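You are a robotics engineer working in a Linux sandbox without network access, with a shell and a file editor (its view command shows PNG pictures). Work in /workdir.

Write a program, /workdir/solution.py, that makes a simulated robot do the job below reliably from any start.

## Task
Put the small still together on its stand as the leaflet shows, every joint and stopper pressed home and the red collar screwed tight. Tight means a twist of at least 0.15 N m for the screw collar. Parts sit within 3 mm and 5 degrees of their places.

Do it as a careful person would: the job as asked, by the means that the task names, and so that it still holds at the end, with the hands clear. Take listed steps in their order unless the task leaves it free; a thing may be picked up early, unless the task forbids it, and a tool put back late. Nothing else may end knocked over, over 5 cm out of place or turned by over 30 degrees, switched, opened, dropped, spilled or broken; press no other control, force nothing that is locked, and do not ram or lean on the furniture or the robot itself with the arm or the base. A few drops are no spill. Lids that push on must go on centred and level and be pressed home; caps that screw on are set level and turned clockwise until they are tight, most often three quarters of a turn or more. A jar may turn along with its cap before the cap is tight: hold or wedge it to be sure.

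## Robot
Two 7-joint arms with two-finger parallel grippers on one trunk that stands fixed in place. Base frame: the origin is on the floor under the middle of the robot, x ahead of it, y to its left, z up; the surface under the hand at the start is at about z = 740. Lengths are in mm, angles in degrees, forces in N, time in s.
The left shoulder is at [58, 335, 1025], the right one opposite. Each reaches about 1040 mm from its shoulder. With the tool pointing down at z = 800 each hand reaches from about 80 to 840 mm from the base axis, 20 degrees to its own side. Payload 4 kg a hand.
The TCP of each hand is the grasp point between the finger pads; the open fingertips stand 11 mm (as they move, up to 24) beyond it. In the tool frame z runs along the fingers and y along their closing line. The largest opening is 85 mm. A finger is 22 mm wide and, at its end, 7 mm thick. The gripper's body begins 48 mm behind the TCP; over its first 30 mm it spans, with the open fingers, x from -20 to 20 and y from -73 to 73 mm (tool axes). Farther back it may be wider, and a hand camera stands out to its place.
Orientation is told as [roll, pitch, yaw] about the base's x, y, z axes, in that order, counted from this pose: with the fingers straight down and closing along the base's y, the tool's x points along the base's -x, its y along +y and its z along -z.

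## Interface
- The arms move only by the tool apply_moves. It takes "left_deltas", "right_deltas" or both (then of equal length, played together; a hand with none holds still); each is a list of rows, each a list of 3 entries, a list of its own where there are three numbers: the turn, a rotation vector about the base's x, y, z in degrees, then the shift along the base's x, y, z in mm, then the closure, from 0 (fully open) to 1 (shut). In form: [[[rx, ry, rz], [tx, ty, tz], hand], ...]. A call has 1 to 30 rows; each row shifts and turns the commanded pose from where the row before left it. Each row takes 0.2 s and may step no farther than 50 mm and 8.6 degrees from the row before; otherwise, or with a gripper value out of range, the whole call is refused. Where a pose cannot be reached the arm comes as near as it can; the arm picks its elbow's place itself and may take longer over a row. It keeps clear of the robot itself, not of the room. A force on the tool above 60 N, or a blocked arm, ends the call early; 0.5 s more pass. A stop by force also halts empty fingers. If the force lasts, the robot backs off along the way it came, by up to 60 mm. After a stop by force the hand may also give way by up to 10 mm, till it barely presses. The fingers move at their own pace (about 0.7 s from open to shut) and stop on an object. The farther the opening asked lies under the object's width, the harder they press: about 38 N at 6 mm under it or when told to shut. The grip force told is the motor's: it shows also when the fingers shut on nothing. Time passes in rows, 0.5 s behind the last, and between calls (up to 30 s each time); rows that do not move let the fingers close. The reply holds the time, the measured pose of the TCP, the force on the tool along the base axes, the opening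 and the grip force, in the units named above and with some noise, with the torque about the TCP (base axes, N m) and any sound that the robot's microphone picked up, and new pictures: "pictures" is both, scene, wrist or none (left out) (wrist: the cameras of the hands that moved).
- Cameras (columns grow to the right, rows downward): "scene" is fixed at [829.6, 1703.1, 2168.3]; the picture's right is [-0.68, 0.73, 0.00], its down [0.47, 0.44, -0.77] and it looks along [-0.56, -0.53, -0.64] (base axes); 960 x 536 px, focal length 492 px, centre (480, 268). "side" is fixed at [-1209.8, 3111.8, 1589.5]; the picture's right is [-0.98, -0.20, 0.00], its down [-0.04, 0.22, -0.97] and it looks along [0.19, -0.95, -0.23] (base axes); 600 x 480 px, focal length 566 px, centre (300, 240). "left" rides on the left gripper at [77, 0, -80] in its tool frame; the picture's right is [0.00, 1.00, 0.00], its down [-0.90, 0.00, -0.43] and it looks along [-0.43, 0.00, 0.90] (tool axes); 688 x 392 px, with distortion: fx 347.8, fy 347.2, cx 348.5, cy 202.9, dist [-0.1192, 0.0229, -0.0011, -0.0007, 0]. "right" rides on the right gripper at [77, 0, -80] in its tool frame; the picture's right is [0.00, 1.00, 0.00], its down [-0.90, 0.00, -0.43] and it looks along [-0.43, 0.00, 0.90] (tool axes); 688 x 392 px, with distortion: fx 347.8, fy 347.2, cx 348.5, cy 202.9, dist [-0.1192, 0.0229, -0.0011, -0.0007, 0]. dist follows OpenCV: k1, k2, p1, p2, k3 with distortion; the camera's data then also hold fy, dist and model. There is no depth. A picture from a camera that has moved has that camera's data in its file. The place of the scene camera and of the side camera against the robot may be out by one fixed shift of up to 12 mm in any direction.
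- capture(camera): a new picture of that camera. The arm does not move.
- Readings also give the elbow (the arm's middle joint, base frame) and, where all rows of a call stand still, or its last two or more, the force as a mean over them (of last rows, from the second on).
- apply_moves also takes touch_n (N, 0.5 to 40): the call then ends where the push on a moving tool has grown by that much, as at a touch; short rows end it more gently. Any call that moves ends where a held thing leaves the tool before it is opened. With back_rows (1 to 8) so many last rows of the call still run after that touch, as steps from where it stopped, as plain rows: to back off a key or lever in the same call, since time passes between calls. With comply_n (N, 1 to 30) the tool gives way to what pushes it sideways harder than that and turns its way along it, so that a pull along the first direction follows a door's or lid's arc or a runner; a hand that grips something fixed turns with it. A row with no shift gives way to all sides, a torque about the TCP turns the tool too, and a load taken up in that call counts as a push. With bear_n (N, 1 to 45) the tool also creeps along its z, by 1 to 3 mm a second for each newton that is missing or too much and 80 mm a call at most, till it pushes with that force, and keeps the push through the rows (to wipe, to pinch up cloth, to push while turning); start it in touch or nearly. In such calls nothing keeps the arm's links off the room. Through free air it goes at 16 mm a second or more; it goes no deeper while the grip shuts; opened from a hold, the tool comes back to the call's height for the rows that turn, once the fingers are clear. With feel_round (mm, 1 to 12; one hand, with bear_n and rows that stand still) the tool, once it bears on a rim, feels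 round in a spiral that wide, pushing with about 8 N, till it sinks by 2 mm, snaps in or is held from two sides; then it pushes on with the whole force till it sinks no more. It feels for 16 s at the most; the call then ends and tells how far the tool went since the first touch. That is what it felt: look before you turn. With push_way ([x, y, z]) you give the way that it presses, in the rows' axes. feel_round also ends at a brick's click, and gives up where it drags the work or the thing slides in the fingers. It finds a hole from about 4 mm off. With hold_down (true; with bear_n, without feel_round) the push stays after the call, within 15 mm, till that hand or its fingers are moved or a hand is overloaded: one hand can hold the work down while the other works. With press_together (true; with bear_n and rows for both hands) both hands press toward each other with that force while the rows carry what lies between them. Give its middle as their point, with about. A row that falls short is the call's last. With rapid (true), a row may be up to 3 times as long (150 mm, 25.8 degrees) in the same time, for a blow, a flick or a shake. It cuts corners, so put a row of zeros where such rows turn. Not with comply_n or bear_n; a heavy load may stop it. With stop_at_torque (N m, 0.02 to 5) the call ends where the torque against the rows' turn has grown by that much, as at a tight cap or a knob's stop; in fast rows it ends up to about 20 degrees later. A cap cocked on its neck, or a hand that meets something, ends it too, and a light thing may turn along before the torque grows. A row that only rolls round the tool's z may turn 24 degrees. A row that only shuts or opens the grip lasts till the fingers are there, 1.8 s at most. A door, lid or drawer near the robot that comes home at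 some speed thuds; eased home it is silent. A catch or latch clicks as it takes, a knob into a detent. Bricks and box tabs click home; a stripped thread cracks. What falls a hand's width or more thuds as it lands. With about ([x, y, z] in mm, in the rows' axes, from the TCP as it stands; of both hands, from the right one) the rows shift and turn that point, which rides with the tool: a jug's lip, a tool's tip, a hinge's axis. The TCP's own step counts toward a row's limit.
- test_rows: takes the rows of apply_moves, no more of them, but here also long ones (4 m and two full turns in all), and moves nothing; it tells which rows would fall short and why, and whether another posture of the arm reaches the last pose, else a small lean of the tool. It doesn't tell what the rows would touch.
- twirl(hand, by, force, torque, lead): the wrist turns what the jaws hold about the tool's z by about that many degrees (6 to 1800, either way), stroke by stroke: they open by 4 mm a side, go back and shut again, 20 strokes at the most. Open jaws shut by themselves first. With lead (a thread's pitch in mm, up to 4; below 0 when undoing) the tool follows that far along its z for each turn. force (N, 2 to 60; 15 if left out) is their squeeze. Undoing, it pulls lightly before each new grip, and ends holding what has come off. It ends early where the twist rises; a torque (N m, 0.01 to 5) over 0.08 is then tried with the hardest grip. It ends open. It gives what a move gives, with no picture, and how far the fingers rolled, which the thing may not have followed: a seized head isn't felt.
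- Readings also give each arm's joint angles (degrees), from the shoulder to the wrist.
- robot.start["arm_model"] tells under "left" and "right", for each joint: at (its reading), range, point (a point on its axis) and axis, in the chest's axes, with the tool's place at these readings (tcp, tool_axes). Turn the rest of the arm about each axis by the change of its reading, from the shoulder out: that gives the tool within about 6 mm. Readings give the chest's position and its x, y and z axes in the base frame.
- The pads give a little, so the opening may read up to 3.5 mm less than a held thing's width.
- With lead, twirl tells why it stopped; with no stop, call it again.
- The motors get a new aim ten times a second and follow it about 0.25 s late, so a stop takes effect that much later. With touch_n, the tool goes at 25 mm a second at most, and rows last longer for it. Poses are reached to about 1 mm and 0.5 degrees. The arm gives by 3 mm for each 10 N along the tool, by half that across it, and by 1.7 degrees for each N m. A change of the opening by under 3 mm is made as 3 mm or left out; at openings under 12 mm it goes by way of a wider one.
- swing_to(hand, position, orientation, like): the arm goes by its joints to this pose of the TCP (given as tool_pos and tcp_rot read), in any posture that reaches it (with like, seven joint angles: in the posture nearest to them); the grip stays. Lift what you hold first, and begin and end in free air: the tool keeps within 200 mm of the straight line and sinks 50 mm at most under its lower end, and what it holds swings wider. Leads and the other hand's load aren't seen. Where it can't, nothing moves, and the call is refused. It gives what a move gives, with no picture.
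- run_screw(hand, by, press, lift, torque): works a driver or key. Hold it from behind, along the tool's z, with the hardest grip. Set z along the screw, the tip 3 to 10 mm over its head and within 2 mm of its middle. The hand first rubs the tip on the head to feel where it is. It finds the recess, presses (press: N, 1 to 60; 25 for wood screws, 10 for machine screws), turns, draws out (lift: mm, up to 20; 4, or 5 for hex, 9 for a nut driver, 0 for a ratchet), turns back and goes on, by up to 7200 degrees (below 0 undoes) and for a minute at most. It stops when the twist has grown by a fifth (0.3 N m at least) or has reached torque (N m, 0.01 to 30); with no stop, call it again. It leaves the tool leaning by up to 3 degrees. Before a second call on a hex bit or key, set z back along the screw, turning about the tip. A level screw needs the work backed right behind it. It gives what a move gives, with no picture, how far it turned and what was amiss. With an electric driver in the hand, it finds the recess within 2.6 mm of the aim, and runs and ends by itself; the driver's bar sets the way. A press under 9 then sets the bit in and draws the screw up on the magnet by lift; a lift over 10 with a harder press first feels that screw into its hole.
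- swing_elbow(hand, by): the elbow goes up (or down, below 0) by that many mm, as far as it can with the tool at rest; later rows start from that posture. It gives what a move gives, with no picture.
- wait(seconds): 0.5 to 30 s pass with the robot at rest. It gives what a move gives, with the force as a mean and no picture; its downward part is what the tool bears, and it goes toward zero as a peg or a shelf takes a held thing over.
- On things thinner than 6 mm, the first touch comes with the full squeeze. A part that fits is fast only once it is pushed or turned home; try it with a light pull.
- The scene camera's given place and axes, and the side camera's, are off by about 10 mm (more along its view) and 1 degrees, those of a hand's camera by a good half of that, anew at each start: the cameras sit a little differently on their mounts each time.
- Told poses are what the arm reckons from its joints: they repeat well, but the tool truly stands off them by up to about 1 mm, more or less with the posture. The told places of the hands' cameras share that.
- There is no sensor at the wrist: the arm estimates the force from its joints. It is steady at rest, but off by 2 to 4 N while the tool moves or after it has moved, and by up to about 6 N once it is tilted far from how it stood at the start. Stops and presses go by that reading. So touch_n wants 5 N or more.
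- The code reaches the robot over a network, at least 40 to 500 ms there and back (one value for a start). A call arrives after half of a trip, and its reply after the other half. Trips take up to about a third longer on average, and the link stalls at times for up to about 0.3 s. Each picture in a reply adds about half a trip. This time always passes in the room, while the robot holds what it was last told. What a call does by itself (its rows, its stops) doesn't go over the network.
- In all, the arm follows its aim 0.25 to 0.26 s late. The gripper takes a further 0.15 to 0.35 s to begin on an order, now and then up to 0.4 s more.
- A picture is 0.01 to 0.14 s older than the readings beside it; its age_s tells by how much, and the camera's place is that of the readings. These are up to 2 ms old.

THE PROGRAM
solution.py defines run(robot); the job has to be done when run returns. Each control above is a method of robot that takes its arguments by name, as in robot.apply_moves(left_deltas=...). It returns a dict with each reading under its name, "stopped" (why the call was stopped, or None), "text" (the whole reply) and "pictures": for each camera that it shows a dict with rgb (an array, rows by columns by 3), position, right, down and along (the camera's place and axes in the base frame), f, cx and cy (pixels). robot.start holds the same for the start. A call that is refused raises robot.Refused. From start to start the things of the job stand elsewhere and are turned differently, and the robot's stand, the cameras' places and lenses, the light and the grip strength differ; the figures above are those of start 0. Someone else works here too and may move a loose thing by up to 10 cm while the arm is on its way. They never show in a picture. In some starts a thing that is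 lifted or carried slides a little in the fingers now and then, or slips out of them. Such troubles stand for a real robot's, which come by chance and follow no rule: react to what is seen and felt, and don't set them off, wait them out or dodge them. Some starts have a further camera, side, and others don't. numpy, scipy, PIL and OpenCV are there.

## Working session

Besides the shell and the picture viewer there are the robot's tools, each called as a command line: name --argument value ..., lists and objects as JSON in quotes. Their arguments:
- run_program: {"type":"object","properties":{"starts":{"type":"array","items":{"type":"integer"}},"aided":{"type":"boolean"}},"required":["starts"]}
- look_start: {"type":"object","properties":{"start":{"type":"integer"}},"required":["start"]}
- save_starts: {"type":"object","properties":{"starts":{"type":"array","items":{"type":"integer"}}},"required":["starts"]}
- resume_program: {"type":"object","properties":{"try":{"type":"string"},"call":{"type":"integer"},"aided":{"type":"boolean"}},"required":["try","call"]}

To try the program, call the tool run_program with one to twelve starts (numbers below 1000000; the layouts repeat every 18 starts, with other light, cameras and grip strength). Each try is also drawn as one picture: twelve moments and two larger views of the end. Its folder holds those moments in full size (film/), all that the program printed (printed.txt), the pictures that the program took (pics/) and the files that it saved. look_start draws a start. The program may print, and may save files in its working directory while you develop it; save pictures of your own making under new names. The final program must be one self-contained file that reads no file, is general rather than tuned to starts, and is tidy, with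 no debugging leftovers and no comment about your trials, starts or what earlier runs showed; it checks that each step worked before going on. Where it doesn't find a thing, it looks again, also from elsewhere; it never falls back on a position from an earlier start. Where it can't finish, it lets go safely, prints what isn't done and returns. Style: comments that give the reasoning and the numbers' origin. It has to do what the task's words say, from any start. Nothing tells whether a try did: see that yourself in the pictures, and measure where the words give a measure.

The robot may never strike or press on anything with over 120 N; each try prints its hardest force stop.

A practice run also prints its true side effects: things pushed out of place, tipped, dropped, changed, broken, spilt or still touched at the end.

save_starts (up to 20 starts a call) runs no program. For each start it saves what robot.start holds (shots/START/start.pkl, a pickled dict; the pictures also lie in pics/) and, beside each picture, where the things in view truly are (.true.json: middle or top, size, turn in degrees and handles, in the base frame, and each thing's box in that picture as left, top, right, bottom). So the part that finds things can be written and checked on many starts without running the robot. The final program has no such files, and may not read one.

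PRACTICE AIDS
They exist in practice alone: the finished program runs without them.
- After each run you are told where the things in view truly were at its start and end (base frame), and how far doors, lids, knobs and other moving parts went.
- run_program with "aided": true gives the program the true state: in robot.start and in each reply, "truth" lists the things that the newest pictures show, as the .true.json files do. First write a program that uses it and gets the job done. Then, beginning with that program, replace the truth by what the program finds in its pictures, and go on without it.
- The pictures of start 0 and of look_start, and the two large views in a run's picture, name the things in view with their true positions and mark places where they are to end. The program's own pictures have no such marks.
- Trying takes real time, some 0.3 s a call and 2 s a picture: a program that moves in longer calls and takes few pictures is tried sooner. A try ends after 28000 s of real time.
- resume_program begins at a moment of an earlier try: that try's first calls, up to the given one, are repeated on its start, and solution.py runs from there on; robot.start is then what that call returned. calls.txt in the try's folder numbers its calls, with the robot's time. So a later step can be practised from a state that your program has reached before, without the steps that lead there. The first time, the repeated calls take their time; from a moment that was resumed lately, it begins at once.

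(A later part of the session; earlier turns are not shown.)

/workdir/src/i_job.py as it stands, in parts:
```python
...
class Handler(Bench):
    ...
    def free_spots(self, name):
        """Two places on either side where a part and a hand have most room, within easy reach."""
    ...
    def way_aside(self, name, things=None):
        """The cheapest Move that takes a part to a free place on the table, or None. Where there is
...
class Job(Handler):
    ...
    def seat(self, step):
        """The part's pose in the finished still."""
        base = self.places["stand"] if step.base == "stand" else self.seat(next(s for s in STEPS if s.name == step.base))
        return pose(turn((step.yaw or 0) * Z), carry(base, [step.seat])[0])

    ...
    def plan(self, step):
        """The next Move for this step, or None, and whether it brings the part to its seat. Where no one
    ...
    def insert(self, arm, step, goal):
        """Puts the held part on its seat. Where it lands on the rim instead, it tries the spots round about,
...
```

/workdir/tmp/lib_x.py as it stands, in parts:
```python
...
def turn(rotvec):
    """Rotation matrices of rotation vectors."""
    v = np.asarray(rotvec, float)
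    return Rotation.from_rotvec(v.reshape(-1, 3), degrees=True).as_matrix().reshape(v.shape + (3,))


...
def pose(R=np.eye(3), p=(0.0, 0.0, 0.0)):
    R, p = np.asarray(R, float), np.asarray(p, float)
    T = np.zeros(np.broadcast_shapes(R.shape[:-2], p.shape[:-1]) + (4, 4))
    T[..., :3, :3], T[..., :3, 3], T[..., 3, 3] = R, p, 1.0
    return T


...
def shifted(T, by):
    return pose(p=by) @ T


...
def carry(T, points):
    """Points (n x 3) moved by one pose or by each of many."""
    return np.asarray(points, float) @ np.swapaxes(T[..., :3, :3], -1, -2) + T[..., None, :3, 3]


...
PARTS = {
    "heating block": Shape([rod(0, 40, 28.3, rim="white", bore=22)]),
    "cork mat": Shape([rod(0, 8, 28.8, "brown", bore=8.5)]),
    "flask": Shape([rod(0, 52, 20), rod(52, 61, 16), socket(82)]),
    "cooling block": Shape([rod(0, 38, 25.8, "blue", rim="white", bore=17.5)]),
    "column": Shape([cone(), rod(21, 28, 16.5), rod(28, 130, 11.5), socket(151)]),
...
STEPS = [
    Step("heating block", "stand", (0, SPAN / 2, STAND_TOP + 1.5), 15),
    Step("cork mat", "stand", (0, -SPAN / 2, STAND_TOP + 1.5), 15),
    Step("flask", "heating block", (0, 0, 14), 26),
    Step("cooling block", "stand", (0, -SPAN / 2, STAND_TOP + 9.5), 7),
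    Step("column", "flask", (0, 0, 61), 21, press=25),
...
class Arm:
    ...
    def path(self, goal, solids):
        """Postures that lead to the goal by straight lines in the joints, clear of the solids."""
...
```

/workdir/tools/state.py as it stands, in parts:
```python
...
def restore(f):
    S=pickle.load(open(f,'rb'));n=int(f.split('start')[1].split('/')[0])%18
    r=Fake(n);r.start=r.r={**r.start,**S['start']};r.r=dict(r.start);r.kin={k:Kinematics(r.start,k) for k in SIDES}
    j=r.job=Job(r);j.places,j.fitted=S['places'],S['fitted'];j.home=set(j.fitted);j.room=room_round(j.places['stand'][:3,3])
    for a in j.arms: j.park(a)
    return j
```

```bash
cd /workdir; cat src/g_plan.py; cat src/d_things.py
```

```text
# ---------------------------------------------------------------- choosing grasps
# Costs have no unit: 1 is about as bad as a tool that leans by 60 degrees, or 8 mm less room than one would like.

BACK = 50.0  # how far a hand starts behind its grasp, and lifts a part before it carries it
HOVER = 14.0  # a part is lined up this far above the mouth that it goes into


@dataclass
class Grasps:
    """Tool poses in a part's frame, with the width held, the opening on the way there and a cost."""
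    T: np.ndarray
    width: np.ndarray
    opening: np.ndarray
    cost: np.ndarray

    def __getitem__(self, which):
        return Grasps(self.T[which], self.width[which], self.opening[which], self.cost[which])

    def by_size(self):
        for width, opening in set(zip(self.width, self.opening)):
            yield width, opening, np.flatnonzero((self.width == width) & (self.opening == opening))


@dataclass
class Move:
    """A way to take a part from where it is to the pose goal."""
    arm: Arm
    grasp: Grasps
    goal: np.ndarray
    cost: float


def distinct(T):
    """The different ones among the poses, and which of these each pose is."""
    keys = np.round(T[..., :3, :].reshape(-1, 12) + 0.003, 2) @ np.sqrt(np.arange(2.5, 14))
    _, first, which = np.unique(keys, return_index=True, return_inverse=True)
    return T.reshape(-1, 4, 4)[first], which.reshape(T.shape[:-2])


def across(length, width):
    """Grasps that close along y on a handle that runs up the z axis, and their costs. Each slants against
    the handle, which at some place crosses the pads' middle line at some depth behind their tips, or runs
    along the pads. Then it may be off their middle, so that they get at a part that lies against a rack."""
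    tip = fingertip(width)
    slant, place, depth, flip, aside = (a.ravel() for a in np.meshgrid(
        np.radians(np.arange(0, 181, 15)), np.arange(length + 6, -7, -max(3.0, length / 9)), (1, 4, 6, 8, 12, 17), (1, -1), (0, 4, -4, 7.5, -7.5)))
    z, aside = -np.stack([np.sin(slant), 0 * slant, np.cos(slant)], -1), aside * (np.sin(slant) < 0.1)
    G = distinct(pose(frame(z, np.cross(np.outer(flip, Y), z)), np.outer(place, Z) + np.outer(aside, X) - (tip - depth)[:, None] * z))[0]
    x, _, behind = np.moveaxis(carry(inverse(G), np.outer(np.arange(0.25, length, 0.5), Z)) - tip * Z, -1, 0)
    touch = (np.abs(x) < 10.5) & (behind < -0.5) & (behind > -36)
    line = 0.5 * touch.sum(1)
    # A long line of touch in the pads' outer half holds best; from a very short one a part may spring out.
    off = np.hypot(*(np.sum(touch * v, 1) / (2 * line + 1e-9) for v in (x, behind + 11)))
    holds = line > min(3.9, 0.42 * length)
    return G[holds], (np.maximum(0, 16 - line) / 8 + np.maximum(0, 7 - line) / 2 + off / 15)[holds]


def grasps(name, T):
    """All grasps of a part at T that come from above and close within 30 degrees of level."""
    shape, handles, found = PARTS[name], [], []
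    for r in (shape.rods[k] for k in HANDLES[name]):
        up = T[2, :3] if angle_between(T[2, :3], r.b - r.a) % 172 > 8 else X
        handles.append((pose(frame(r.b - r.a, up), r.a) @ spin(np.arange(0, 360, 15.0)), np.linalg.norm(r.b - r.a),
                        r.ra + r.rb, 1.5 * (r.ra != r.rb or r.b[0] == 45)))
    if name in ENDS:
        low, high, radius = ENDS[name]
        up = unit(T[2, :3] * (1, 1, 0) + 1e-6 * X)
        handles.append((pose(frame(up, np.cross(Z, up)), (low + high) / 2 * Z - radius * up) @ spin(np.array([0, 180.0])),
                        2 * radius, high - low, 1.0))
    for frames, length, width, dislike in handles:
        G, cost = across(length, width)
        G = frames[:, None] @ G
        lever = np.linalg.norm(carry(G, [(0, 0, fingertip(width) - 11)])[..., 0, :] - shape.middle, axis=-1)
        roll, down = np.abs(T[2] @ G)[..., 1], -(T[2] @ G)[..., 2]
        able, cost = (roll < 0.53) & (down > -0.1), cost + dislike + lever / 80 + 2 * roll
        # The fingers come 6 mm off either side, or where there is no room for that, 3 mm.
        found += [(G[able], np.full(able.sum(), width), np.full(able.sum(), width + spare), cost[able] + extra)
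                  for spare, extra in ((12, 0.0), (6, 1.5))]
    return Grasps(*(np.concatenate(column) for column in zip(*found)))


def tilt_cost(tool_z):
    return (np.degrees(np.arccos(np.clip(-tool_z, -1, 1))) / 60) ** 2


def pick_way(T):
    """The tool's poses on the way to the grasp T and up from it."""
    return np.array([*(T @ pose(p=-back * Z) for back in (BACK, 30, 15, 6, 0)), *(shifted(T, up * Z) for up in (10, 25, BACK))])


def place_way(T, rise):
    """The tool's poses on the way down to T from that much higher, and back out from there."""
    return np.array([*(shifted(T, up * Z) for up in np.linspace(rise, 0, 6)), *(T @ pose(p=-back * Z) for back in (6, 15, 25))])


class Planner:
    """Finds out how a part can be moved among the other things."""

    def __init__(self, name, arms, bench, things, shunned):
        self.name, self.arms, self.bench, self.things, self.shunned = name, arms, bench, things, shunned

    def costs(self, grasps, places):
        """For each arm, grasp and pose of the part, what it costs to have the hand there."""
        costs = np.full((len(self.arms), len(grasps.T), len(places)), np.inf)
        for width, opening, some in grasps.by_size():
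            T, which = distinct(places @ grasps.T[some, None])
            balls, cost = hand_balls(width, opening), np.full((len(self.arms), len(T)), np.inf)
            able = np.flatnonzero(room_for(balls, T, self.bench, 5) > 1.0)
            room = room_for(balls, T[able], self.things, 12)
            able, room = able[room > 0.8], room[room > 0.8]
            # An arm that reaches over to the other side crowds the other arm.
            cost[:, able] = [arm.strain(T[able]) + np.maximum(0, -arm.sign * T[able, 1, 3]) / 250 for arm in self.arms]
            cost[:, able] += (12 - room) / 8 + tilt_cost(T[able, 2, 2])
            # A hand that lies nearly flat on the table leaves its body too little room.
            cost += 8 * ((T[:, 2, 2] > -0.45) & (T[:, 2, 3] < TABLE + 45))
            for bad in self.shunned:
                cost += 3 * (np.abs((T - bad) * (60, 60, 60, 1)).max((1, 2)) < 20)
            costs[:, some] = cost[:, which]
        return costs

    def batches(self, T, goals):
        """The grasps that the hand can make on the part itself, the most promising first, each batch
        with the least that a move by one of them can cost."""
        every = grasps(self.name, T)
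        ups = np.unique(np.round(goals[:, 2, :3], 2), axis=0)
        least = every.cost + tilt_cost(every.T[:, :3, 2] @ T[2, :3]) + tilt_cost(every.T[:, :3, 2] @ ups.T).min(1)
        for batch in np.split(np.argsort(least), 300 * 2 ** np.arange(8)):
            some = every[batch]
            able = np.zeros(len(batch), bool)
            for width, opening, i in some.by_size():
                i = i[room_for(hand_balls(width), T @ some.T[i], self.bench, 5) > 1.0]
                able[i] = room_for(hand_balls(width + 1.5, opening), some.T[i], PARTS[self.name].solids, 5) > 0
                # An open finger that is still close to a branch or a nipple may catch on it as it leaves.
                spare = min(5, (opening - width) / 2)
                some.cost[i] += spare - room_for(hand_balls(opening), some.T[i], PARTS[self.name].solids, spare)
            if able.any():
                yield some[able], least[batch[0]]

    def guess(self, starts, goals, worst=9.0):
        """For each of several starts that differ by place and heading alone, about what a move from there costs."""
        best = np.full(len(starts), np.inf)
        for some, least in self.batches(starts[0], goals):
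            if least + 1 > min(worst, np.median(best), best.min() + 2):
                break
            costs = some.cost + self.costs(some, goals).min(2)
            few = np.argsort(costs.min(0))[:200]
            best = np.minimum(best, (costs[:, few, None] + self.costs(some[few], starts)).min((0, 1)))
        return best

    def move(self, T, goals, rise, dislike=0.0, worst=16.0):
        """The cheapest Move from T to one of the goals, coming down from rise above it, or None.
        With no rise, the part is only held."""
        best = Move(None, None, None, worst)
        # The less a part is turned, the shorter is its way through the air.
        dislike = dislike + np.linalg.norm(turn_of(goals[:, :3, :3] @ T[:3, :3].T), axis=1) / 300
        for some, least in self.batches(T, goals):
            if least + 1 + np.min(dislike) > best.cost:
                break
            first = some.cost + self.costs(some, T[None])[..., 0]
            able = (first < best.cost).any(0)
            costs = first[:, able, None] + self.costs(some[able], goals) + dislike
            for _ in range(40):
                if costs.min(initial=np.inf) > best.cost:
                    break
                best = min(best, self.try_cheapest(costs, some[able], T, goals, rise), key=lambda move: move.cost)
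        return best if best.arm else None

    def by_way_of(self, T, places, dislike, goals, rise, worst):
        """The cheapest Move to one of these places from which another leads on to the goals, or None.
        Its cost is that of both."""
        onward, sure = self.guess(places, goals), np.zeros(len(places), bool)
        for _ in range(8):
            move = self.move(T, places, HOVER, dislike + onward, worst)
            if not move:
                return None
            k = np.argmin(np.abs(places - move.goal).sum((1, 2)))
            if sure[k]:
                return move
            then = self.move(move.goal, goals, rise)
            sure[k], extra = True, then.cost - onward[k] if then else np.inf
            if extra < 1:
                return move
            # Places with the same heading are most likely as much worse than they seemed.
            alike = np.abs(places - move.goal)[:, :3, :3].max((1, 2)) < 0.01
            onward += np.where(alike & ~sure, min(extra, 6), 0)
            onward[k] += extra
        return None

    def try_cheapest(self, costs, some, T, goals, rise):
        """Goes through the whole ways of the cheapest entry in costs, and takes it out."""
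        a, g, k = np.unravel_index(np.argmin(costs), costs.shape)
        move, grasp = Move(self.arms[a], some[g], goals[k], costs[a, g, k]), some.T[g]
        world = Solids.union([self.bench, self.things])
        for at, way, empty, others in ((T, pick_way(T @ grasp)[:None if rise else 5], slice(5), T[None]),
                                       (goals[k], place_way(goals[k] @ grasp, rise), slice(6, None), goals)):
            clear = min(room_for(hand_balls(some.opening[g]), way[empty], Solids.union([world, PARTS[self.name].solids.at(at)])).min(),
                        room_for(hand_balls(some.width[g]), way, world).min()) > 0.5
            extra = max(0, move.arm.reach(way[None], world)[1][0] - move.arm.strain(at @ grasp)) if clear else np.inf
            move.cost += extra
            if extra > 0.5:
                # What is wrong with this pose is most likely wrong with those right beside it, too.
                apart = np.abs((others @ some.T[:, None] - at @ grasp) * (60, 60, 60, 1)).max((-1, -2))
                costs[a] += np.where(apart < (12 if clear else 2), extra, 0)
        costs[a, g, k] = np.inf
        return move


# ---------------------------------------------------------------- the things of the job
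# Sizes are measured on the parts. A part's frame has its origin at the middle of its lower end and
# its z upward as it sits in the still; x points to its side branch, where it has one.

def cone(z=0.0, x=0.0):
    return rod(z, z + 21, 9.3, "white", x, foot=8.0)


def socket(top, x=0.0, length=22.0, r=12.3):
    return rod(top - length, top, r, "white", x, bore=r - 2.4)


TABLE = 740.0  # told by the task
SPAN = 120.0  # between the two pegs, and so between the bridge's legs
PARTS = {
    "heating block": Shape([rod(0, 40, 28.3, rim="white", bore=22)]),
    "cork mat": Shape([rod(0, 8, 28.8, "brown", bore=8.5)]),
    "flask": Shape([rod(0, 52, 20), rod(52, 61, 16), socket(82)]),
    "cooling block": Shape([rod(0, 38, 25.8, "blue", rim="white", bore=17.5)]),
    "column": Shape([cone(), rod(21, 28, 16.5), rod(28, 130, 11.5), socket(151)]),
    "receiver": Shape([rod(0, 44, 16), socket(68)]),
    "gauze": Shape([rod(0, 88, 6.8, "copper")]),
    "adaptor": Shape([cone(), rod(21, 40, 12), socket(61), tube((10, 0, 28), (44, 0, 28), 5),
                      rod(22, 39, 10, x=45), socket(56, x=45, length=17, r=10.2)]),
    "sleeve": Shape([rod(0, 65, 21.9, "yellow", rim="white", bore=14.7)]),
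    "condenser": Shape([cone(), rod(21, 88, 16), socket(109), *(tube((16, 0, z), (29.7, 0, z), 3.6, "green") for z in (32.4, 75))],
                       probes=[((0, 0, z), "blue") for z in range(35, 80, 6)]),
    "drying tube": Shape([rod(0, 16, 7.2, "white", foot=6.3), rod(16, 55, 11), rod(20, 50, 9.2, "brown"), rod(55, 69, 9)]),
    "bridge": Shape([cone(), rod(21, 40, 12), socket(60, length=20), tube((10, 0, 29), (110, 0, 49), 6),
                     cone(7, SPAN), rod(28, 67, 12, x=SPAN), rod(67, 80, 9, x=SPAN)]),
    "plug": Shape([rod(0.5, 10, 4.8, "green"), rod(10, 21.8, 8.8, "green")]),
    "bush": Shape([rod(0, 14, 6.3, "white", bore=3.3)]),
    "stopper": Shape([rod(0, 17, 6.9, "purple", foot=5.9), rod(17, 30.8, 11.5, "purple")]),
    "collar": Shape([rod(0, 21, 13, "red", rim="white", bore=4.2)]),
    "thermometer": Shape([rod(0, 46, 3), rod(46, 56, 7, "black"), rod(56, 103, 2.7, "white")]),
}
PARTS["flask"].band(39.5, 43.5, 20, "red")  # this tells it from the receiver
HOT_TIP = np.array([SPAN, 0, 7])  # the end of the bridge's cone for the column
SQUAT = ("heating block", "cork mat", "cooling block")  # too wide to lie on their sides
BRANCHED = ("adaptor", "condenser", "bridge")  # all others are round about their z
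# Tilt and roll of the rests that are not plain: on both ends, on a branch, on a thicker end.
RESTS = {"adaptor": [(29, 0), (90, 87), (90, -87)], "bridge": [(3, 0), (90, 90), (90, -90)], "column": [(92, 0)],
         "condenser": [(90, roll) for roll in (66, -66, 85, -85)], "stopper": [(72, 0)]}
IN_RACK = {"gauze": 4.0, "thermometer": 4.0, "bush": 26.0, "collar": 26.0}  # their lower ends above the table

# The stand and the racks have their origin on the table under their middle and their length along y.
STAND_TOP, RACK_TOP = 20.5, 26.0
STAND = Shape(boxes=[Solids.box((-50, -125, 0), (50, 125, STAND_TOP)), Solids.box((-12, -146, 0), (12, 146, 9)),
                     *(Solids.cylinder((0, y, 0), (0, y, 37), 8) for y in (SPAN / 2, -SPAN / 2))])
STAND.circle(np.array([0, SPAN / 2, STAND_TOP]), Z, -36, "white", FACE)
STAND.slab(49.75, 124.5, STAND_TOP, "white", "white")
STAND.probes += [((x * s, y * t, STAND_TOP), "not white") for x, y in ((68, 90), (36, 142)) for s in (1, -1) for t in (1, -1)]


def rack(half_x, half_y):
    shape = Shape(boxes=[Solids.box((-half_x, -half_y, 0), (half_x, half_y, RACK_TOP))])
    shape.slab(half_x + 0.1, half_y + 0.1, RACK_TOP, "white", "brown")
    shape.probes += [((0, s * (half_y + 15), RACK_TOP), "not brown") for s in (1, -1)]
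    shape.probes += [((s * (half_x + 15), y, RACK_TOP), "not brown") for s in (1, -1) for y in (-80, 80)]
    return shape


LONG_RACK, WIDE_RACK = rack(28, 140), rack(58, 125)

# The leaflet's origin is the middle of its lower edge; it leans away from the robot.
LEAN = turn([0, 28.8, 0])
LEAFLET = Shape(boxes=[Solids.box((0, -210, 0), (8, 210, 298)).at(pose(LEAN)), Solids.box((0, -210, -5), (195, 210, 2)),
                       Solids.box((60, -180, 0), (195, 180, 110))])
LEAFLET.line((0, -200, 0), (0, 200, 0), -LEAN[:, 0], -LEAN[:, 2], "white", 24)
for _y in (-210, 210):
    LEAFLET.line(LEAN @ (0, _y, 10), LEAN @ (0, _y, 150), -LEAN[:, 0], np.sign(_y) * Y, "white", 10)
LEAFLET.probes += [(LEAN @ (0, y, z), "white") for y in (-204, -100, 0, 100, 204) for z in (6, 60)]
LEAFLET.probes += [((-6, y, 0), "not white") for y in (-190, -100, 0, 100, 190)]
LEAFLET.probes += [((10, y, 20), "not white") for y in (-220, 220)]
FIXTURES = {"stand": STAND, "leaflet": LEAFLET, "wide rack": WIDE_RACK, "long rack": LONG_RACK}
SHAPES = {**FIXTURES, **PARTS}

# The pieces by which a part may be held, as numbers of its rods; and for a grasp of a short part from
# end to end, the heights of its ends and the radius of the smaller one.
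HANDLES = {"heating block": [0], "cork mat": [0], "flask": [0, 2], "cooling block": [0], "column": [0, 2, 3],
           "receiver": [0, 1], "gauze": [0], "adaptor": [0, 2, 5], "sleeve": [0], "condenser": [0, 1, 2],
           "drying tube": [1, 3], "bridge": [2, 3, 5], "plug": [1], "bush": [0], "stopper": [1], "collar": [0],
           "thermometer": [1, 2]}
ENDS = {"plug": (0.5, 21.8, 4.8), "stopper": (0, 30.8, 5.9), "bush": (0, 14, 6.3), "drying tube": (0, 69, 6.3),
        "adaptor": (0, 61, 8), "collar": (0, 21, 9), "cork mat": (0, 8, 28), "heating block": (0, 40, 28),
        "cooling block": (0, 38, 25)}


# How far under a part's width the fingers are sent. The foam has to stay round; the rubber gets 14 N, enough
# to keep it from tipping at a touch but too little to wring it askew; all other parts get the full squeeze.
SQUEEZE = {**dict.fromkeys(PARTS, 15.0), "sleeve": 4.5, "bush": 5.5}
PLAY = ("stand", "heating block", "cork mat", "cooling block", "gauze", "sleeve")  # not centred by a joint


@dataclass
class Step:
    """The part goes straight down onto or into its base, till its origin is at seat in the base's frame."""
    name: str
    base: str
    seat: tuple
    depth: float  # how far the two overlap then
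    press: float = 0.0  # the push that sends a joint or stopper home
    yaw: float = None  # the heading of a branched part's x
    short: float = 0.0  # how far above its seat the fingers have to let go of it


# The leaflet's order. A ground joint snaps home at about 16 N.
STEPS = [
    Step("heating block", "stand", (0, SPAN / 2, STAND_TOP + 1.5), 15),
    Step("cork mat", "stand", (0, -SPAN / 2, STAND_TOP + 1.5), 15),
    Step("flask", "heating block", (0, 0, 14), 26),
    Step("cooling block", "stand", (0, -SPAN / 2, STAND_TOP + 9.5), 7),
    Step("column", "flask", (0, 0, 61), 21, press=25),
    Step("receiver", "cooling block", (0, 0, 14), 24),
    Step("gauze", "column", (0, 0, 28.5), 122.5, short=46),
    Step("adaptor", "receiver", (0, 0, 47), 21, press=25, yaw=-90),
    Step("sleeve", "column", (0, 0, 28), 123),
    Step("condenser", "adaptor", (0, 0, 40), 21, press=25, yaw=0),
    Step("drying tube", "adaptor", (45, 0, 40), 16, press=25),
    Step("bridge", "condenser", (0, 0, 88.5), 21, press=25, yaw=90),
    Step("plug", "drying tube", (0, 0, 59), 10, press=25),
    Step("bush", "bridge", (SPAN, 0, 75), 5),
    Step("stopper", "bridge", (0, 0, 43), 17, press=25),
    Step("collar", "bridge", (SPAN, 0, 70.3), 19, short=7.5),
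    Step("thermometer", "collar", (0, 0, -27), 48),
]


# ---------------------------------------------------------------- the hand

OPEN = 85.0
CAMERA = pose(frame([-0.4305, 0, 0.9026], Y), [77, 0, -80])  # the told place of a hand's camera


def fingertip(gap):
    """How far the fingertips stand beyond the TCP: a 57.5 mm link carries them from 11 to 24 mm."""
    return np.sqrt(57.5 ** 2 - (gap / 2 - 5.5) ** 2) - 33.0


def hand_solids(gap):
    tip, solids = fingertip(gap), []
    for s in (1, -1):
        y = s * gap / 2
        solids += [Solids.box((-11, y, tip - 38), (11, y + s * 7.5, tip)),
                   Solids.box((-8, y, tip - 50), (8, y + s * 14, tip - 5)),
                   Solids.box((-20, y, tip - 62), (20, y + s * 18, tip - 37)),
                   Solids.box((-14, y, tip - 85), (14, y + s * 32, tip - 42)),
                   Solids.box((-20, s * 8, -80), (20, y + s * 14, tip - 58))]
    return Solids.union([*solids, Solids.cylinder((0, 0, -330), (0, 0, -70), 46)])


def finger_shape(gap):
    """The dark outline of the pads and the light strips on their sides, as the hand's camera sees them."""
    tip, shape = fingertip(gap), Shape()
    for s in (1, -1):
        y = s * gap / 2
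        shape.line((-7, y, tip), (7, y, tip), -s * Y, Z, "black", 5)
        shape.line((-11, y, tip - 28), (-11, y, tip - 5), -s * Y, -X, "black", 7)
        shape.line((11, y + s * 1.5, tip - 34), (11, y + s * 1.5, tip - 5), X, -s * Y, "white", 7)
        shape.line((11, y + s * 6.6, tip - 34), (11, y + s * 6.6, tip - 12), X, s * Y, "white", 6)
        shape.line((11, y + s * 3, tip - 37.5), (11, y + s * 6, tip - 37.5), X, -Z, "white", 3)
    return shape
```

```bash
cd /workdir; cat tools/mk.py tmp/dbg.py tools/fake.py tools/state.py; cat tmp/t1.py; cat tmp/t23.py
```

```text
"mk.py [extra files] [state.pkl ...]"
import sys,os,base64,zlib;sys.path.insert(0,'/workdir/tools')
import build
R={}
for f in sys.argv[1:]:
    if f.endswith('.pkl'):
        n=int(f[-8:-4]);t=[float(l.split()[1]) for l in open(os.path.dirname(f)+'/calls.txt') if l.split()[0]==str(n)][0]
        R[t]=base64.b64encode(zlib.compress(open(f,'rb').read()))
src=build.source('z')+''.join(open(f).read() for f in sys.argv[1:] if f.endswith('.py'))+('RESUME=%r\n'%R if R else '')
compile(src,'solution.py','exec');open('/workdir/solution.py','w').write(src)

import pickle,time,re,base64,zlib
TRUE={"heating block":"heating block","cork mat":"cork mat","flask":"boiling flask","cooling block":"cooling block","column":"fractionating column","receiver":"graduated receiver","gauze":"copper gauze roll","adaptor":"vent adaptor","sleeve":"lagging sleeve","condenser":"coil condenser","drying tube":"drying tube","bridge":"still bridge","plug":"vent plug","bush":"sealing bush","stopper":"joint stopper","collar":"screw collar","thermometer":"stem thermometer"}
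TRUTH={};CALLS=[0];JOB=[];START={};CLOCK=[0];FINE=False
np.set_printoptions(precision=1,suppress=True,linewidth=200)
def say(*a):
    t=' '.join('%.2f'%x if isinstance(x,(float,np.floating)) else re.sub(r'\s+',' ',str(x)).replace('[ ','[').replace('-0. ','0 ').replace('. ',' ').replace('.]',']') for x in a if x is not None)
    with open('say.txt','a') as f: f.write('%d %s%s\n'%(CALLS[0],t,'' if t[0]==' ' else ' @%d'%CLOCK[0]))
def off(name,T):
    t=TRUTH.get(TRUE.get(name))
    if t: return 'err%s t%s'%(carry(T,[PARTS[name].middle])[0]-t['centre'],t.get('tilt'))
class Spy:
    def __init__(s,r): s.r=r;s.start={**START,**r.start};s.Refused=r.Refused
    def __getattr__(s,n):
        def f(**k):
            try: r=getattr(s.r,n)(**k)
            except s.r.Refused as e: say('  refused',n,str(e));raise
            CALLS[0]+=1;CLOCK[0]=r.get('clock',CLOCK[0])
            tr=r.get('truth') or []
            for t in (tr['things'] if isinstance(tr,dict) else tr): TRUTH[t['name']]=t
            odd=[l for l in r['text'].split('\n') if l and not re.match(r'(left|right)[_ ]|clock|chest|taken|stops so far|stopped in row \d+ \(\w+ hand\): the force on the tool changed by as',l)]
            if odd and n!='capture' and n!='twirl': say('  note',' | '.join(odd)[:200])
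            with open('text.txt','a') as f: f.write('#%d %s %s\n%s\n'%(CALLS[0],n,{a:b for a,b in k.items() if 'deltas' not in a and a not in('position','orientation','like')},r['text']))
            return r
        return f
_view=Arm.view
def view(self):
    v=_view(self)
    if JOB:
        j=JOB[0];v.call=CALLS[0]
        pickle.dump(dict(side=self.side,lens=v.lens,told=v.told,gap=v.gap,grey=self.eye.grey,mount=self.eye.mount,shift=self.eye.shift,places=dict(j.places),fitted=list(j.fitted),truth=dict(TRUTH),jpg=cv2.imencode('.jpg',v.rgb,[1,96,cv2.IMWRITE_JPEG_SAMPLING_FACTOR,cv2.IMWRITE_JPEG_SAMPLING_FACTOR_444])[1],
            arms=[(a.T,a.q,a.gap,a.holds,a.grip) for a in j.arms]),open('v%04d.pkl'%CALLS[0],'wb'))
    return v
Arm.view=view
_press=Arm.press
def press(self,force,give,step=3.0):
    out,z0,rows=[],self.T[2,3],self.rows
    def logged(*a,**k):
        r=rows(*a,**k);out.append('%.1f:%.0f'%(self.T[2,3]-z0,self.force[2]));side.append(self.force[:2]);return r
    self.rows,side=logged,[]
    try: return _press(self,force,give,1.5 if FINE else step)
    finally: del self.rows;say('  press',' '.join(out),side[-2] if len(side)>1 else None)
Arm.press=press
def wrap_log(name):
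    f=getattr(Job,name)
    def g(self,*a,**k):
        before=dict(self.places);r=f(self,*a,**k)
        ch=[n for n in PARTS if (n in before)!=(n in self.places) or n in before and np.abs(before[n]-self.places[n]).max()>0.01]
        def bad(n):
            t=TRUTH.get(TRUE[n]);return not t or np.linalg.norm(carry(self.places[n],[PARTS[n].middle])[0]-t['centre'])>3.5
        if len(ch)>8: ch=[n for n in ch if n not in self.places or TRUTH and bad(n)]
        say(name,[x for x in a if isinstance(x,str)],'; '.join('%s %s'%(n,'%s t%d %s'%(carry(self.places[n],[PARTS[n].middle])[0].round(),angle_between(self.places[n][:3,2],Z),off(n,self.places[n]) or '') if n in self.places else 'gone') for n in ch),'missing',sorted(self.missing()));return r
    setattr(Job,name,g)
wrap_log('take_stock');wrap_log('inspect')
_advance=Job.advance
def advance(self,step):
    if not any(a.holds for a in self.arms):
        pickle.dump(dict(start={k:v for k,v in START.items() if k!='pictures' and k!='truth'},places=self.places,fitted=self.fitted,arms=[(a.eye.mount,a.eye.shift,a.eye.grey,a.lag,a.closure) for a in self.arms],calls=CALLS[0]),open('s%04d.pkl'%CALLS[0],'wb'))
    return _advance(self,step)
Job.advance=advance
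_init=Job.__init__
def init(self,robot): _init(self,robot);JOB.append(self)
Job.__init__=init
_run=run
def run(robot):
    import traceback
    if 'RESUME' in globals():
        S=pickle.loads(zlib.decompress(base64.b64decode(RESUME[min(RESUME,key=lambda t:abs(t-robot.start['clock']))])));START.update(S['start']);CALLS[0]=S['calls']
        K=Kinematics.__init__;Kinematics.__init__=lambda s,start,side:K(s,S['start'],side)
        def prepare(self):
            self.places,self.fitted=S['places'],S['fitted'];self.room=room_round(self.places['stand'][:3,3]);self.unfound=self.missing();self.home=set(self.fitted)
            for a,x in zip(self.arms,S['arms']): a.eye.mount,a.eye.shift,a.eye.grey,a.lag,a.closure=x
            for a in self.arms: a.set_gap(OPEN*(1-a.closure))
            if 'patch' in globals(): patch(self)
        Job.prepare=prepare;_do=Job.do;Job.do=lambda s,step:None if step.name in s.home else _do(s,step)
    else: START.update(robot.start)
    try: _run(Spy(robot))
    except Exception: say(traceback.format_exc()[-700:]);print(traceback.format_exc()[-300:])
    print('cpu',round(time.process_time()),'calls',CALLS[0],'fitted',len(JOB[0].fitted))
"A robot without physics or pictures, to catch errors in the planning and bookkeeping."
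import sys;sys.path.insert(0,'/workdir/tools')
import os
os.environ['OPENBLAS_NUM_THREADS']='1'
import build,pickle,time,numpy as np,re
np.set_printoptions(precision=1,suppress=True,linewidth=200)
L=build.load('x');globals().update({k:v for k,v in vars(L).items() if k[0]!='_'})
VERBOSE='-v' in sys.argv
def say(*a):
    if VERBOSE or not str(a[0]).startswith('  ') or 'cornered' in str(a[0]): print(' '.join('%.1f'%x if isinstance(x,(float,np.floating)) else str(x) for x in a if x is not None),flush=True)
L.say=say;L.off=lambda *a:None;L.TRUTH={}
class Fake:
    class Refused(Exception): pass
    def __init__(s,n):
        s.start=pickle.load(open(f'/workdir/shots/{n}/start.pkl','rb'));s.r=dict(s.start);s.kin={k:Kinematics(s.start,k) for k in SIDES};s.t=0;s.calls=0;s.pics=0;s.job=None;s.width={k:0 for k in SIDES}
        for k in SIDES: s.put(k,np.array(s.r[k+'_joint angles']))
    def put(s,k,q):
        T=s.kin[k].forward(q)[0];s.r.update({k+'_joint angles':q,k+'_tool_pos':T[:3,3],k+'_tcp_rot':told_angles(T),'stopped':None,'text':''});s.calls+=1;return dict(s.r)
    def swing_to(s,hand,position,orientation,like):
        T=pose(Rotation.from_euler('xyz',orientation,degrees=True).as_matrix()@TOOL_DOWN,position);q=s.kin[hand].follow(np.array(like),T)[0]
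        s.t+=1.2+np.abs(q-s.r[hand+'_joint angles']).max()/28;return s.put(hand,q)
    def apply_moves(s,left_deltas=None,right_deltas=None,**o):
        k='left' if left_deltas else 'right';q=np.array(s.r[k+'_joint angles']);T=s.kin[k].forward(q)[0];assert len(left_deltas or right_deltas)<=30
        for r,t,c in left_deltas or right_deltas:
            assert np.linalg.norm(t)<=50 and np.linalg.norm(r)<=8.6
            T=pose(turn(r)@T[:3,:3],T[:3,3]+t);q,ok=s.kin[k].follow(q,T);s.t+=0.2
            if not ok: print('!! row falls short',k,q)
        g=85*(1-c)
        if g>s.width[k]+1 and s.job.arms[k=='right'].holds is None and s.r[k+'_finger_gap']==s.width[k]: s.width[k]=0
        s.r[k+'_finger_gap']=max(g,s.width[k]);s.r[k+'_grip_force']=30*(s.width[k]>g);s.t+=0.7;return s.put(k,q)
    def twirl(s,hand,**k): return {**s.put(hand,np.array(s.r[hand+'_joint angles'])),'stopped':'twist','fingers rolled':3,'strokes':1}
def poses_of(n):
    return dict(pickle.load(open('/workdir/tmp/poses2.pkl','rb'))[n])
def play(n):
    r=Fake(n);j=r.job=Job(r);F=poses_of(n)
    j.places={k:(at_rest(k,T,F['stand'][2,3]) if k in PARTS else T) for k,T in F.items() if T is not None};j.room=room_round(F['stand'][:3,3])
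    def view(a): r.pics+=1;return type('V',(),{'eye':a.eye})
    Arm.view=view;L.best_fit=lambda shape,T,*a,**k:(T,0.8);Arm.press=lambda a,*x:setattr(a,"heard",a.heard+1)
    lower=Job.lower
    def l2(arm,T,*a,**k):
        h=lower(j,arm,T,*a,**k)
        if h<0: arm.move(T);h=0
        return h
    j.lower=l2;j.get_to_know=lambda:None;j.inspect=lambda name:None
    pick=Job.pick
    def p2(s,name,move):
        move.arm.set_gap(move.grasp.opening);r.width[move.arm.side]=move.grasp.width
        try: pick(s,name,move)
        except Trouble: r.width[move.arm.side]=0;raise
    sg=Arm.set_gap
    def th(names,arms,*o):
        def sg2(a,gap):
            sg(a,gap)
        plan=Planner.move
        def mv(pl,*a,**k):
            m=plan(pl,*a,**k)
            if m: j._m=m
            return m
        Planner.move=mv
        def sg2(a,gap):
            if hasattr(j,'_m') and a is j._m.arm and gap<j._m.grasp.width: r.width[a.side]=j._m.grasp.width
            sg(a,gap)
        Arm.set_gap=sg2
        try: return Job.take_hold(j,names,arms,*o)
        finally: Planner.move=plan;Arm.set_gap=sg;j.__dict__.pop('_m',None)
    j.take_hold=th
    rel=Job.release
    def r2(arm,opening):
        r.width[arm.side]=0;rel(j,arm,opening)
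    j.release=r2
    j.pick=lambda name,move:p2(j,name,move)
    return r,j
if __name__=='__main__':
  for n in [int(a) for a in sys.argv[1:] if a[0]!='-']:
    r,j=play(n);t0=time.time();print('== layout',n);j.prepare()
    for st in STEPS:
        try: j.do(st)
        except Trouble as e:
            print('!!',st.name,repr(e));j.places[st.name]=j.seat(st);j.fitted.append(st.name)
            for a in j.arms: a.holds=None;r.width[a.side]=0
    for err in (pose(p=(0,-2.5,0)),'turn',None):
        def meas(name,T,*a,**k):
            if err is None: return T,0.8
            if isinstance(err,str): return (shifted(T,3*X) if name=='plug' else T),0.8
            return err@T,0.8
        j.measure=meas
        try: print('true_up',j.true_up(1.5))
        except Trouble as e: print('!! true_up',repr(e))
    j.stand_back()
    print('robot %.0f s, %d calls, %d pics, cpu %.0f'%(r.t,r.calls,r.pics,time.time()-t0))
import sys;sys.path.insert(0,'/workdir/tools')
from fake import *
def restore(f):
    S=pickle.load(open(f,'rb'));n=int(f.split('start')[1].split('/')[0])%18
    r=Fake(n);r.start=r.r={**r.start,**S['start']};r.r=dict(r.start);r.kin={k:Kinematics(r.start,k) for k in SIDES}
    j=r.job=Job(r);j.places,j.fitted=S['places'],S['fitted'];j.home=set(j.fitted);j.room=room_round(j.places['stand'][:3,3])
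    for a in j.arms: j.park(a)
    return j
import sys;sys.path.insert(0,'/workdir/tools')
from common import *
np.set_printoptions(precision=1)
def row(T,st,names):
    return ' '.join('%s %d,%d,%d t%s;'%(n[:4],*(np.array(T[TRUE[n]]['centre'])-st-(x,y,0)),T[TRUE[n]].get('tilt')) for n,x,y in names)
for s in map(int,sys.argv[2:]):
    fs=sorted(glob.glob(f'runs/{sys.argv[1]}_start{s}/v*.pkl'))
    D=[pickle.load(open(f,'rb')) for f in fs]
    p=D[-1]['places']['stand'][:3,3];st=np.array([round((p[0]-545)/50)*50+545,round((p[1]-12)/50)*50+12,0])
    print(s,st,p)
    for upto in ('drying tube','bridge','plug','bush','stopper','collar','thermometer'):
        dd=[x for x in D if x['fitted'][-1:]==[upto]]
        if dd: print('   %-7s'%upto[:7],row(dd[-1]['truth'],st,[(n,x,y) for n,x,y in [('heating block',0,60),('flask',0,60),('column',0,60),('cooling block',0,-60),('receiver',0,-60),('condenser',7,-60),('bridge',0,0),('collar',0,60),('stopper',0,-60),('plug',0,-105)] if n in dd[-1]['fitted']]))
import sys;sys.path.insert(0,'/workdir/tools')
from state import *
L.say=lambda *a:None
j=restore('runs/021_start91/s0861.pkl');T=j.places['plug'];pl=j.planner('plug')
print('part room',{n:room_for(part_balls('plug'),T,SHAPES[n].solids.at(P),200).round(1) for n,P in j.places.items() if n in FIXTURES})
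G=grasps('plug',T);print(len(G.T))
for w,o,i in G.by_size():
    P=T@G.T[i];b=hand_balls(w,o)
    r0=room_for(b,P,j.room,5);r1=room_for(b,P,SHAPES['long rack'].solids.at(j.places['long rack']),12);r2=room_for(b,P,j.things('plug'),12)
    own=room_for(hand_balls(w+1.5,o),G.T[i],PARTS['plug'].solids,5)
    ok=(r0>1)&(r2>0.8)&(own>0);st=[np.isfinite(a.strain(P[ok])).sum() if ok.any() else 0 for a in j.arms]
    print(w,o,len(i),'bench',(r0>1).sum(),'rack',((r0>1)&(r1>0.8)).sum(),'all',((r0>1)&(r2>0.8)).sum(),'own',ok.sum(),st, r1[(r0>1)&(own>0)].max() if ((r0>1)&(own>0)).any() else None)
    if ok.any(): print(np.c_[angle_between(P[ok][:,:3,2],-Z),r2[ok],G.cost[i][ok]][:8])
print([len(p) for p,c in j.table_places('plug',T)])
```

```bash
cd /workdir; cat > tmp/t27.py <<'E'
import sys;sys.path.insert(0,'/workdir/tools')
from state import *
j=restore('runs/021_start91/s0861.pkl');T=j.places['plug']
st=[s for s in STEPS if s.name=='plug'][0]
j.inspect=lambda name:None
t=time.time();m,f=j.plan(st);print('plan',m and m.cost,f,time.time()-t)
m=j.way_aside('plug');print('aside',m and (m.cost,m.goal[2,2],m.goal[:3,3]),time.time()-t)
if m:
    j.places['plug']=m.goal;m,f=j.plan(st);print('plan',m and (m.cost,m.goal[2,2]),f,time.time()-t)
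    if m and not f:
        j.places['plug']=m.goal;m,f=j.plan(st);print('plan',m and (m.cost,m.goal[2,2]),f,time.time()-t)
# upside down in the open
for name in ('plug','stopper','collar','bush'):
    st=[s for s in STEPS if s.name==name][0]
    keep=dict(j.places);fit=list(j.fitted)
    for s in STEPS:
        if s.name==name: break
        j.places[s.name]=j.seat(s)
        if s.name not in j.fitted: j.fitted.append(s.name)
    for spot in j.free_spots(name)[:2]:
        R=turn([180,0,0]);T=pose(R,spot);T=shifted(T,(j.table-carry(T,PARTS[name].hull)[:,2].min())*Z)
        j.places[name]=T;out=[]
        for i in range(4):
            m,f=j.plan(st);out.append(m and (round(m.cost,1),round(m.goal[2,2],1),f))
            if not m or f: break
            j.places[name]=m.goal
        print(name,spot,out,round(time.time()-t))
    j.places=keep;j.fitted=fit
E
timeout 550 python tmp/t27.py
```

```text
plan None True 4.852282524108887
aside (np.float64(3.9810330120865114), np.float64(-0.9984990823394944), array([460.2, 420.6, 762.2])) 7.553979396820068
plan None True 14.432433843612671
plug [440. 300.   0.] [None] 20
plug [ 440. -260.    0.] [None] 27
stopper [440. 300.   0.] [None] 35
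stopper [ 440. -260.    0.] [None] 43
collar [440. 300.   0.] [(np.float64(8.5), np.float64(1.0), True)] 46
collar [ 440. -260.    0.] [(np.float64(9.5), np.float64(1.0), True)] 54
bush [440. 300.   0.] [None] 61
bush [ 440. -260.    0.] [None] 69
```

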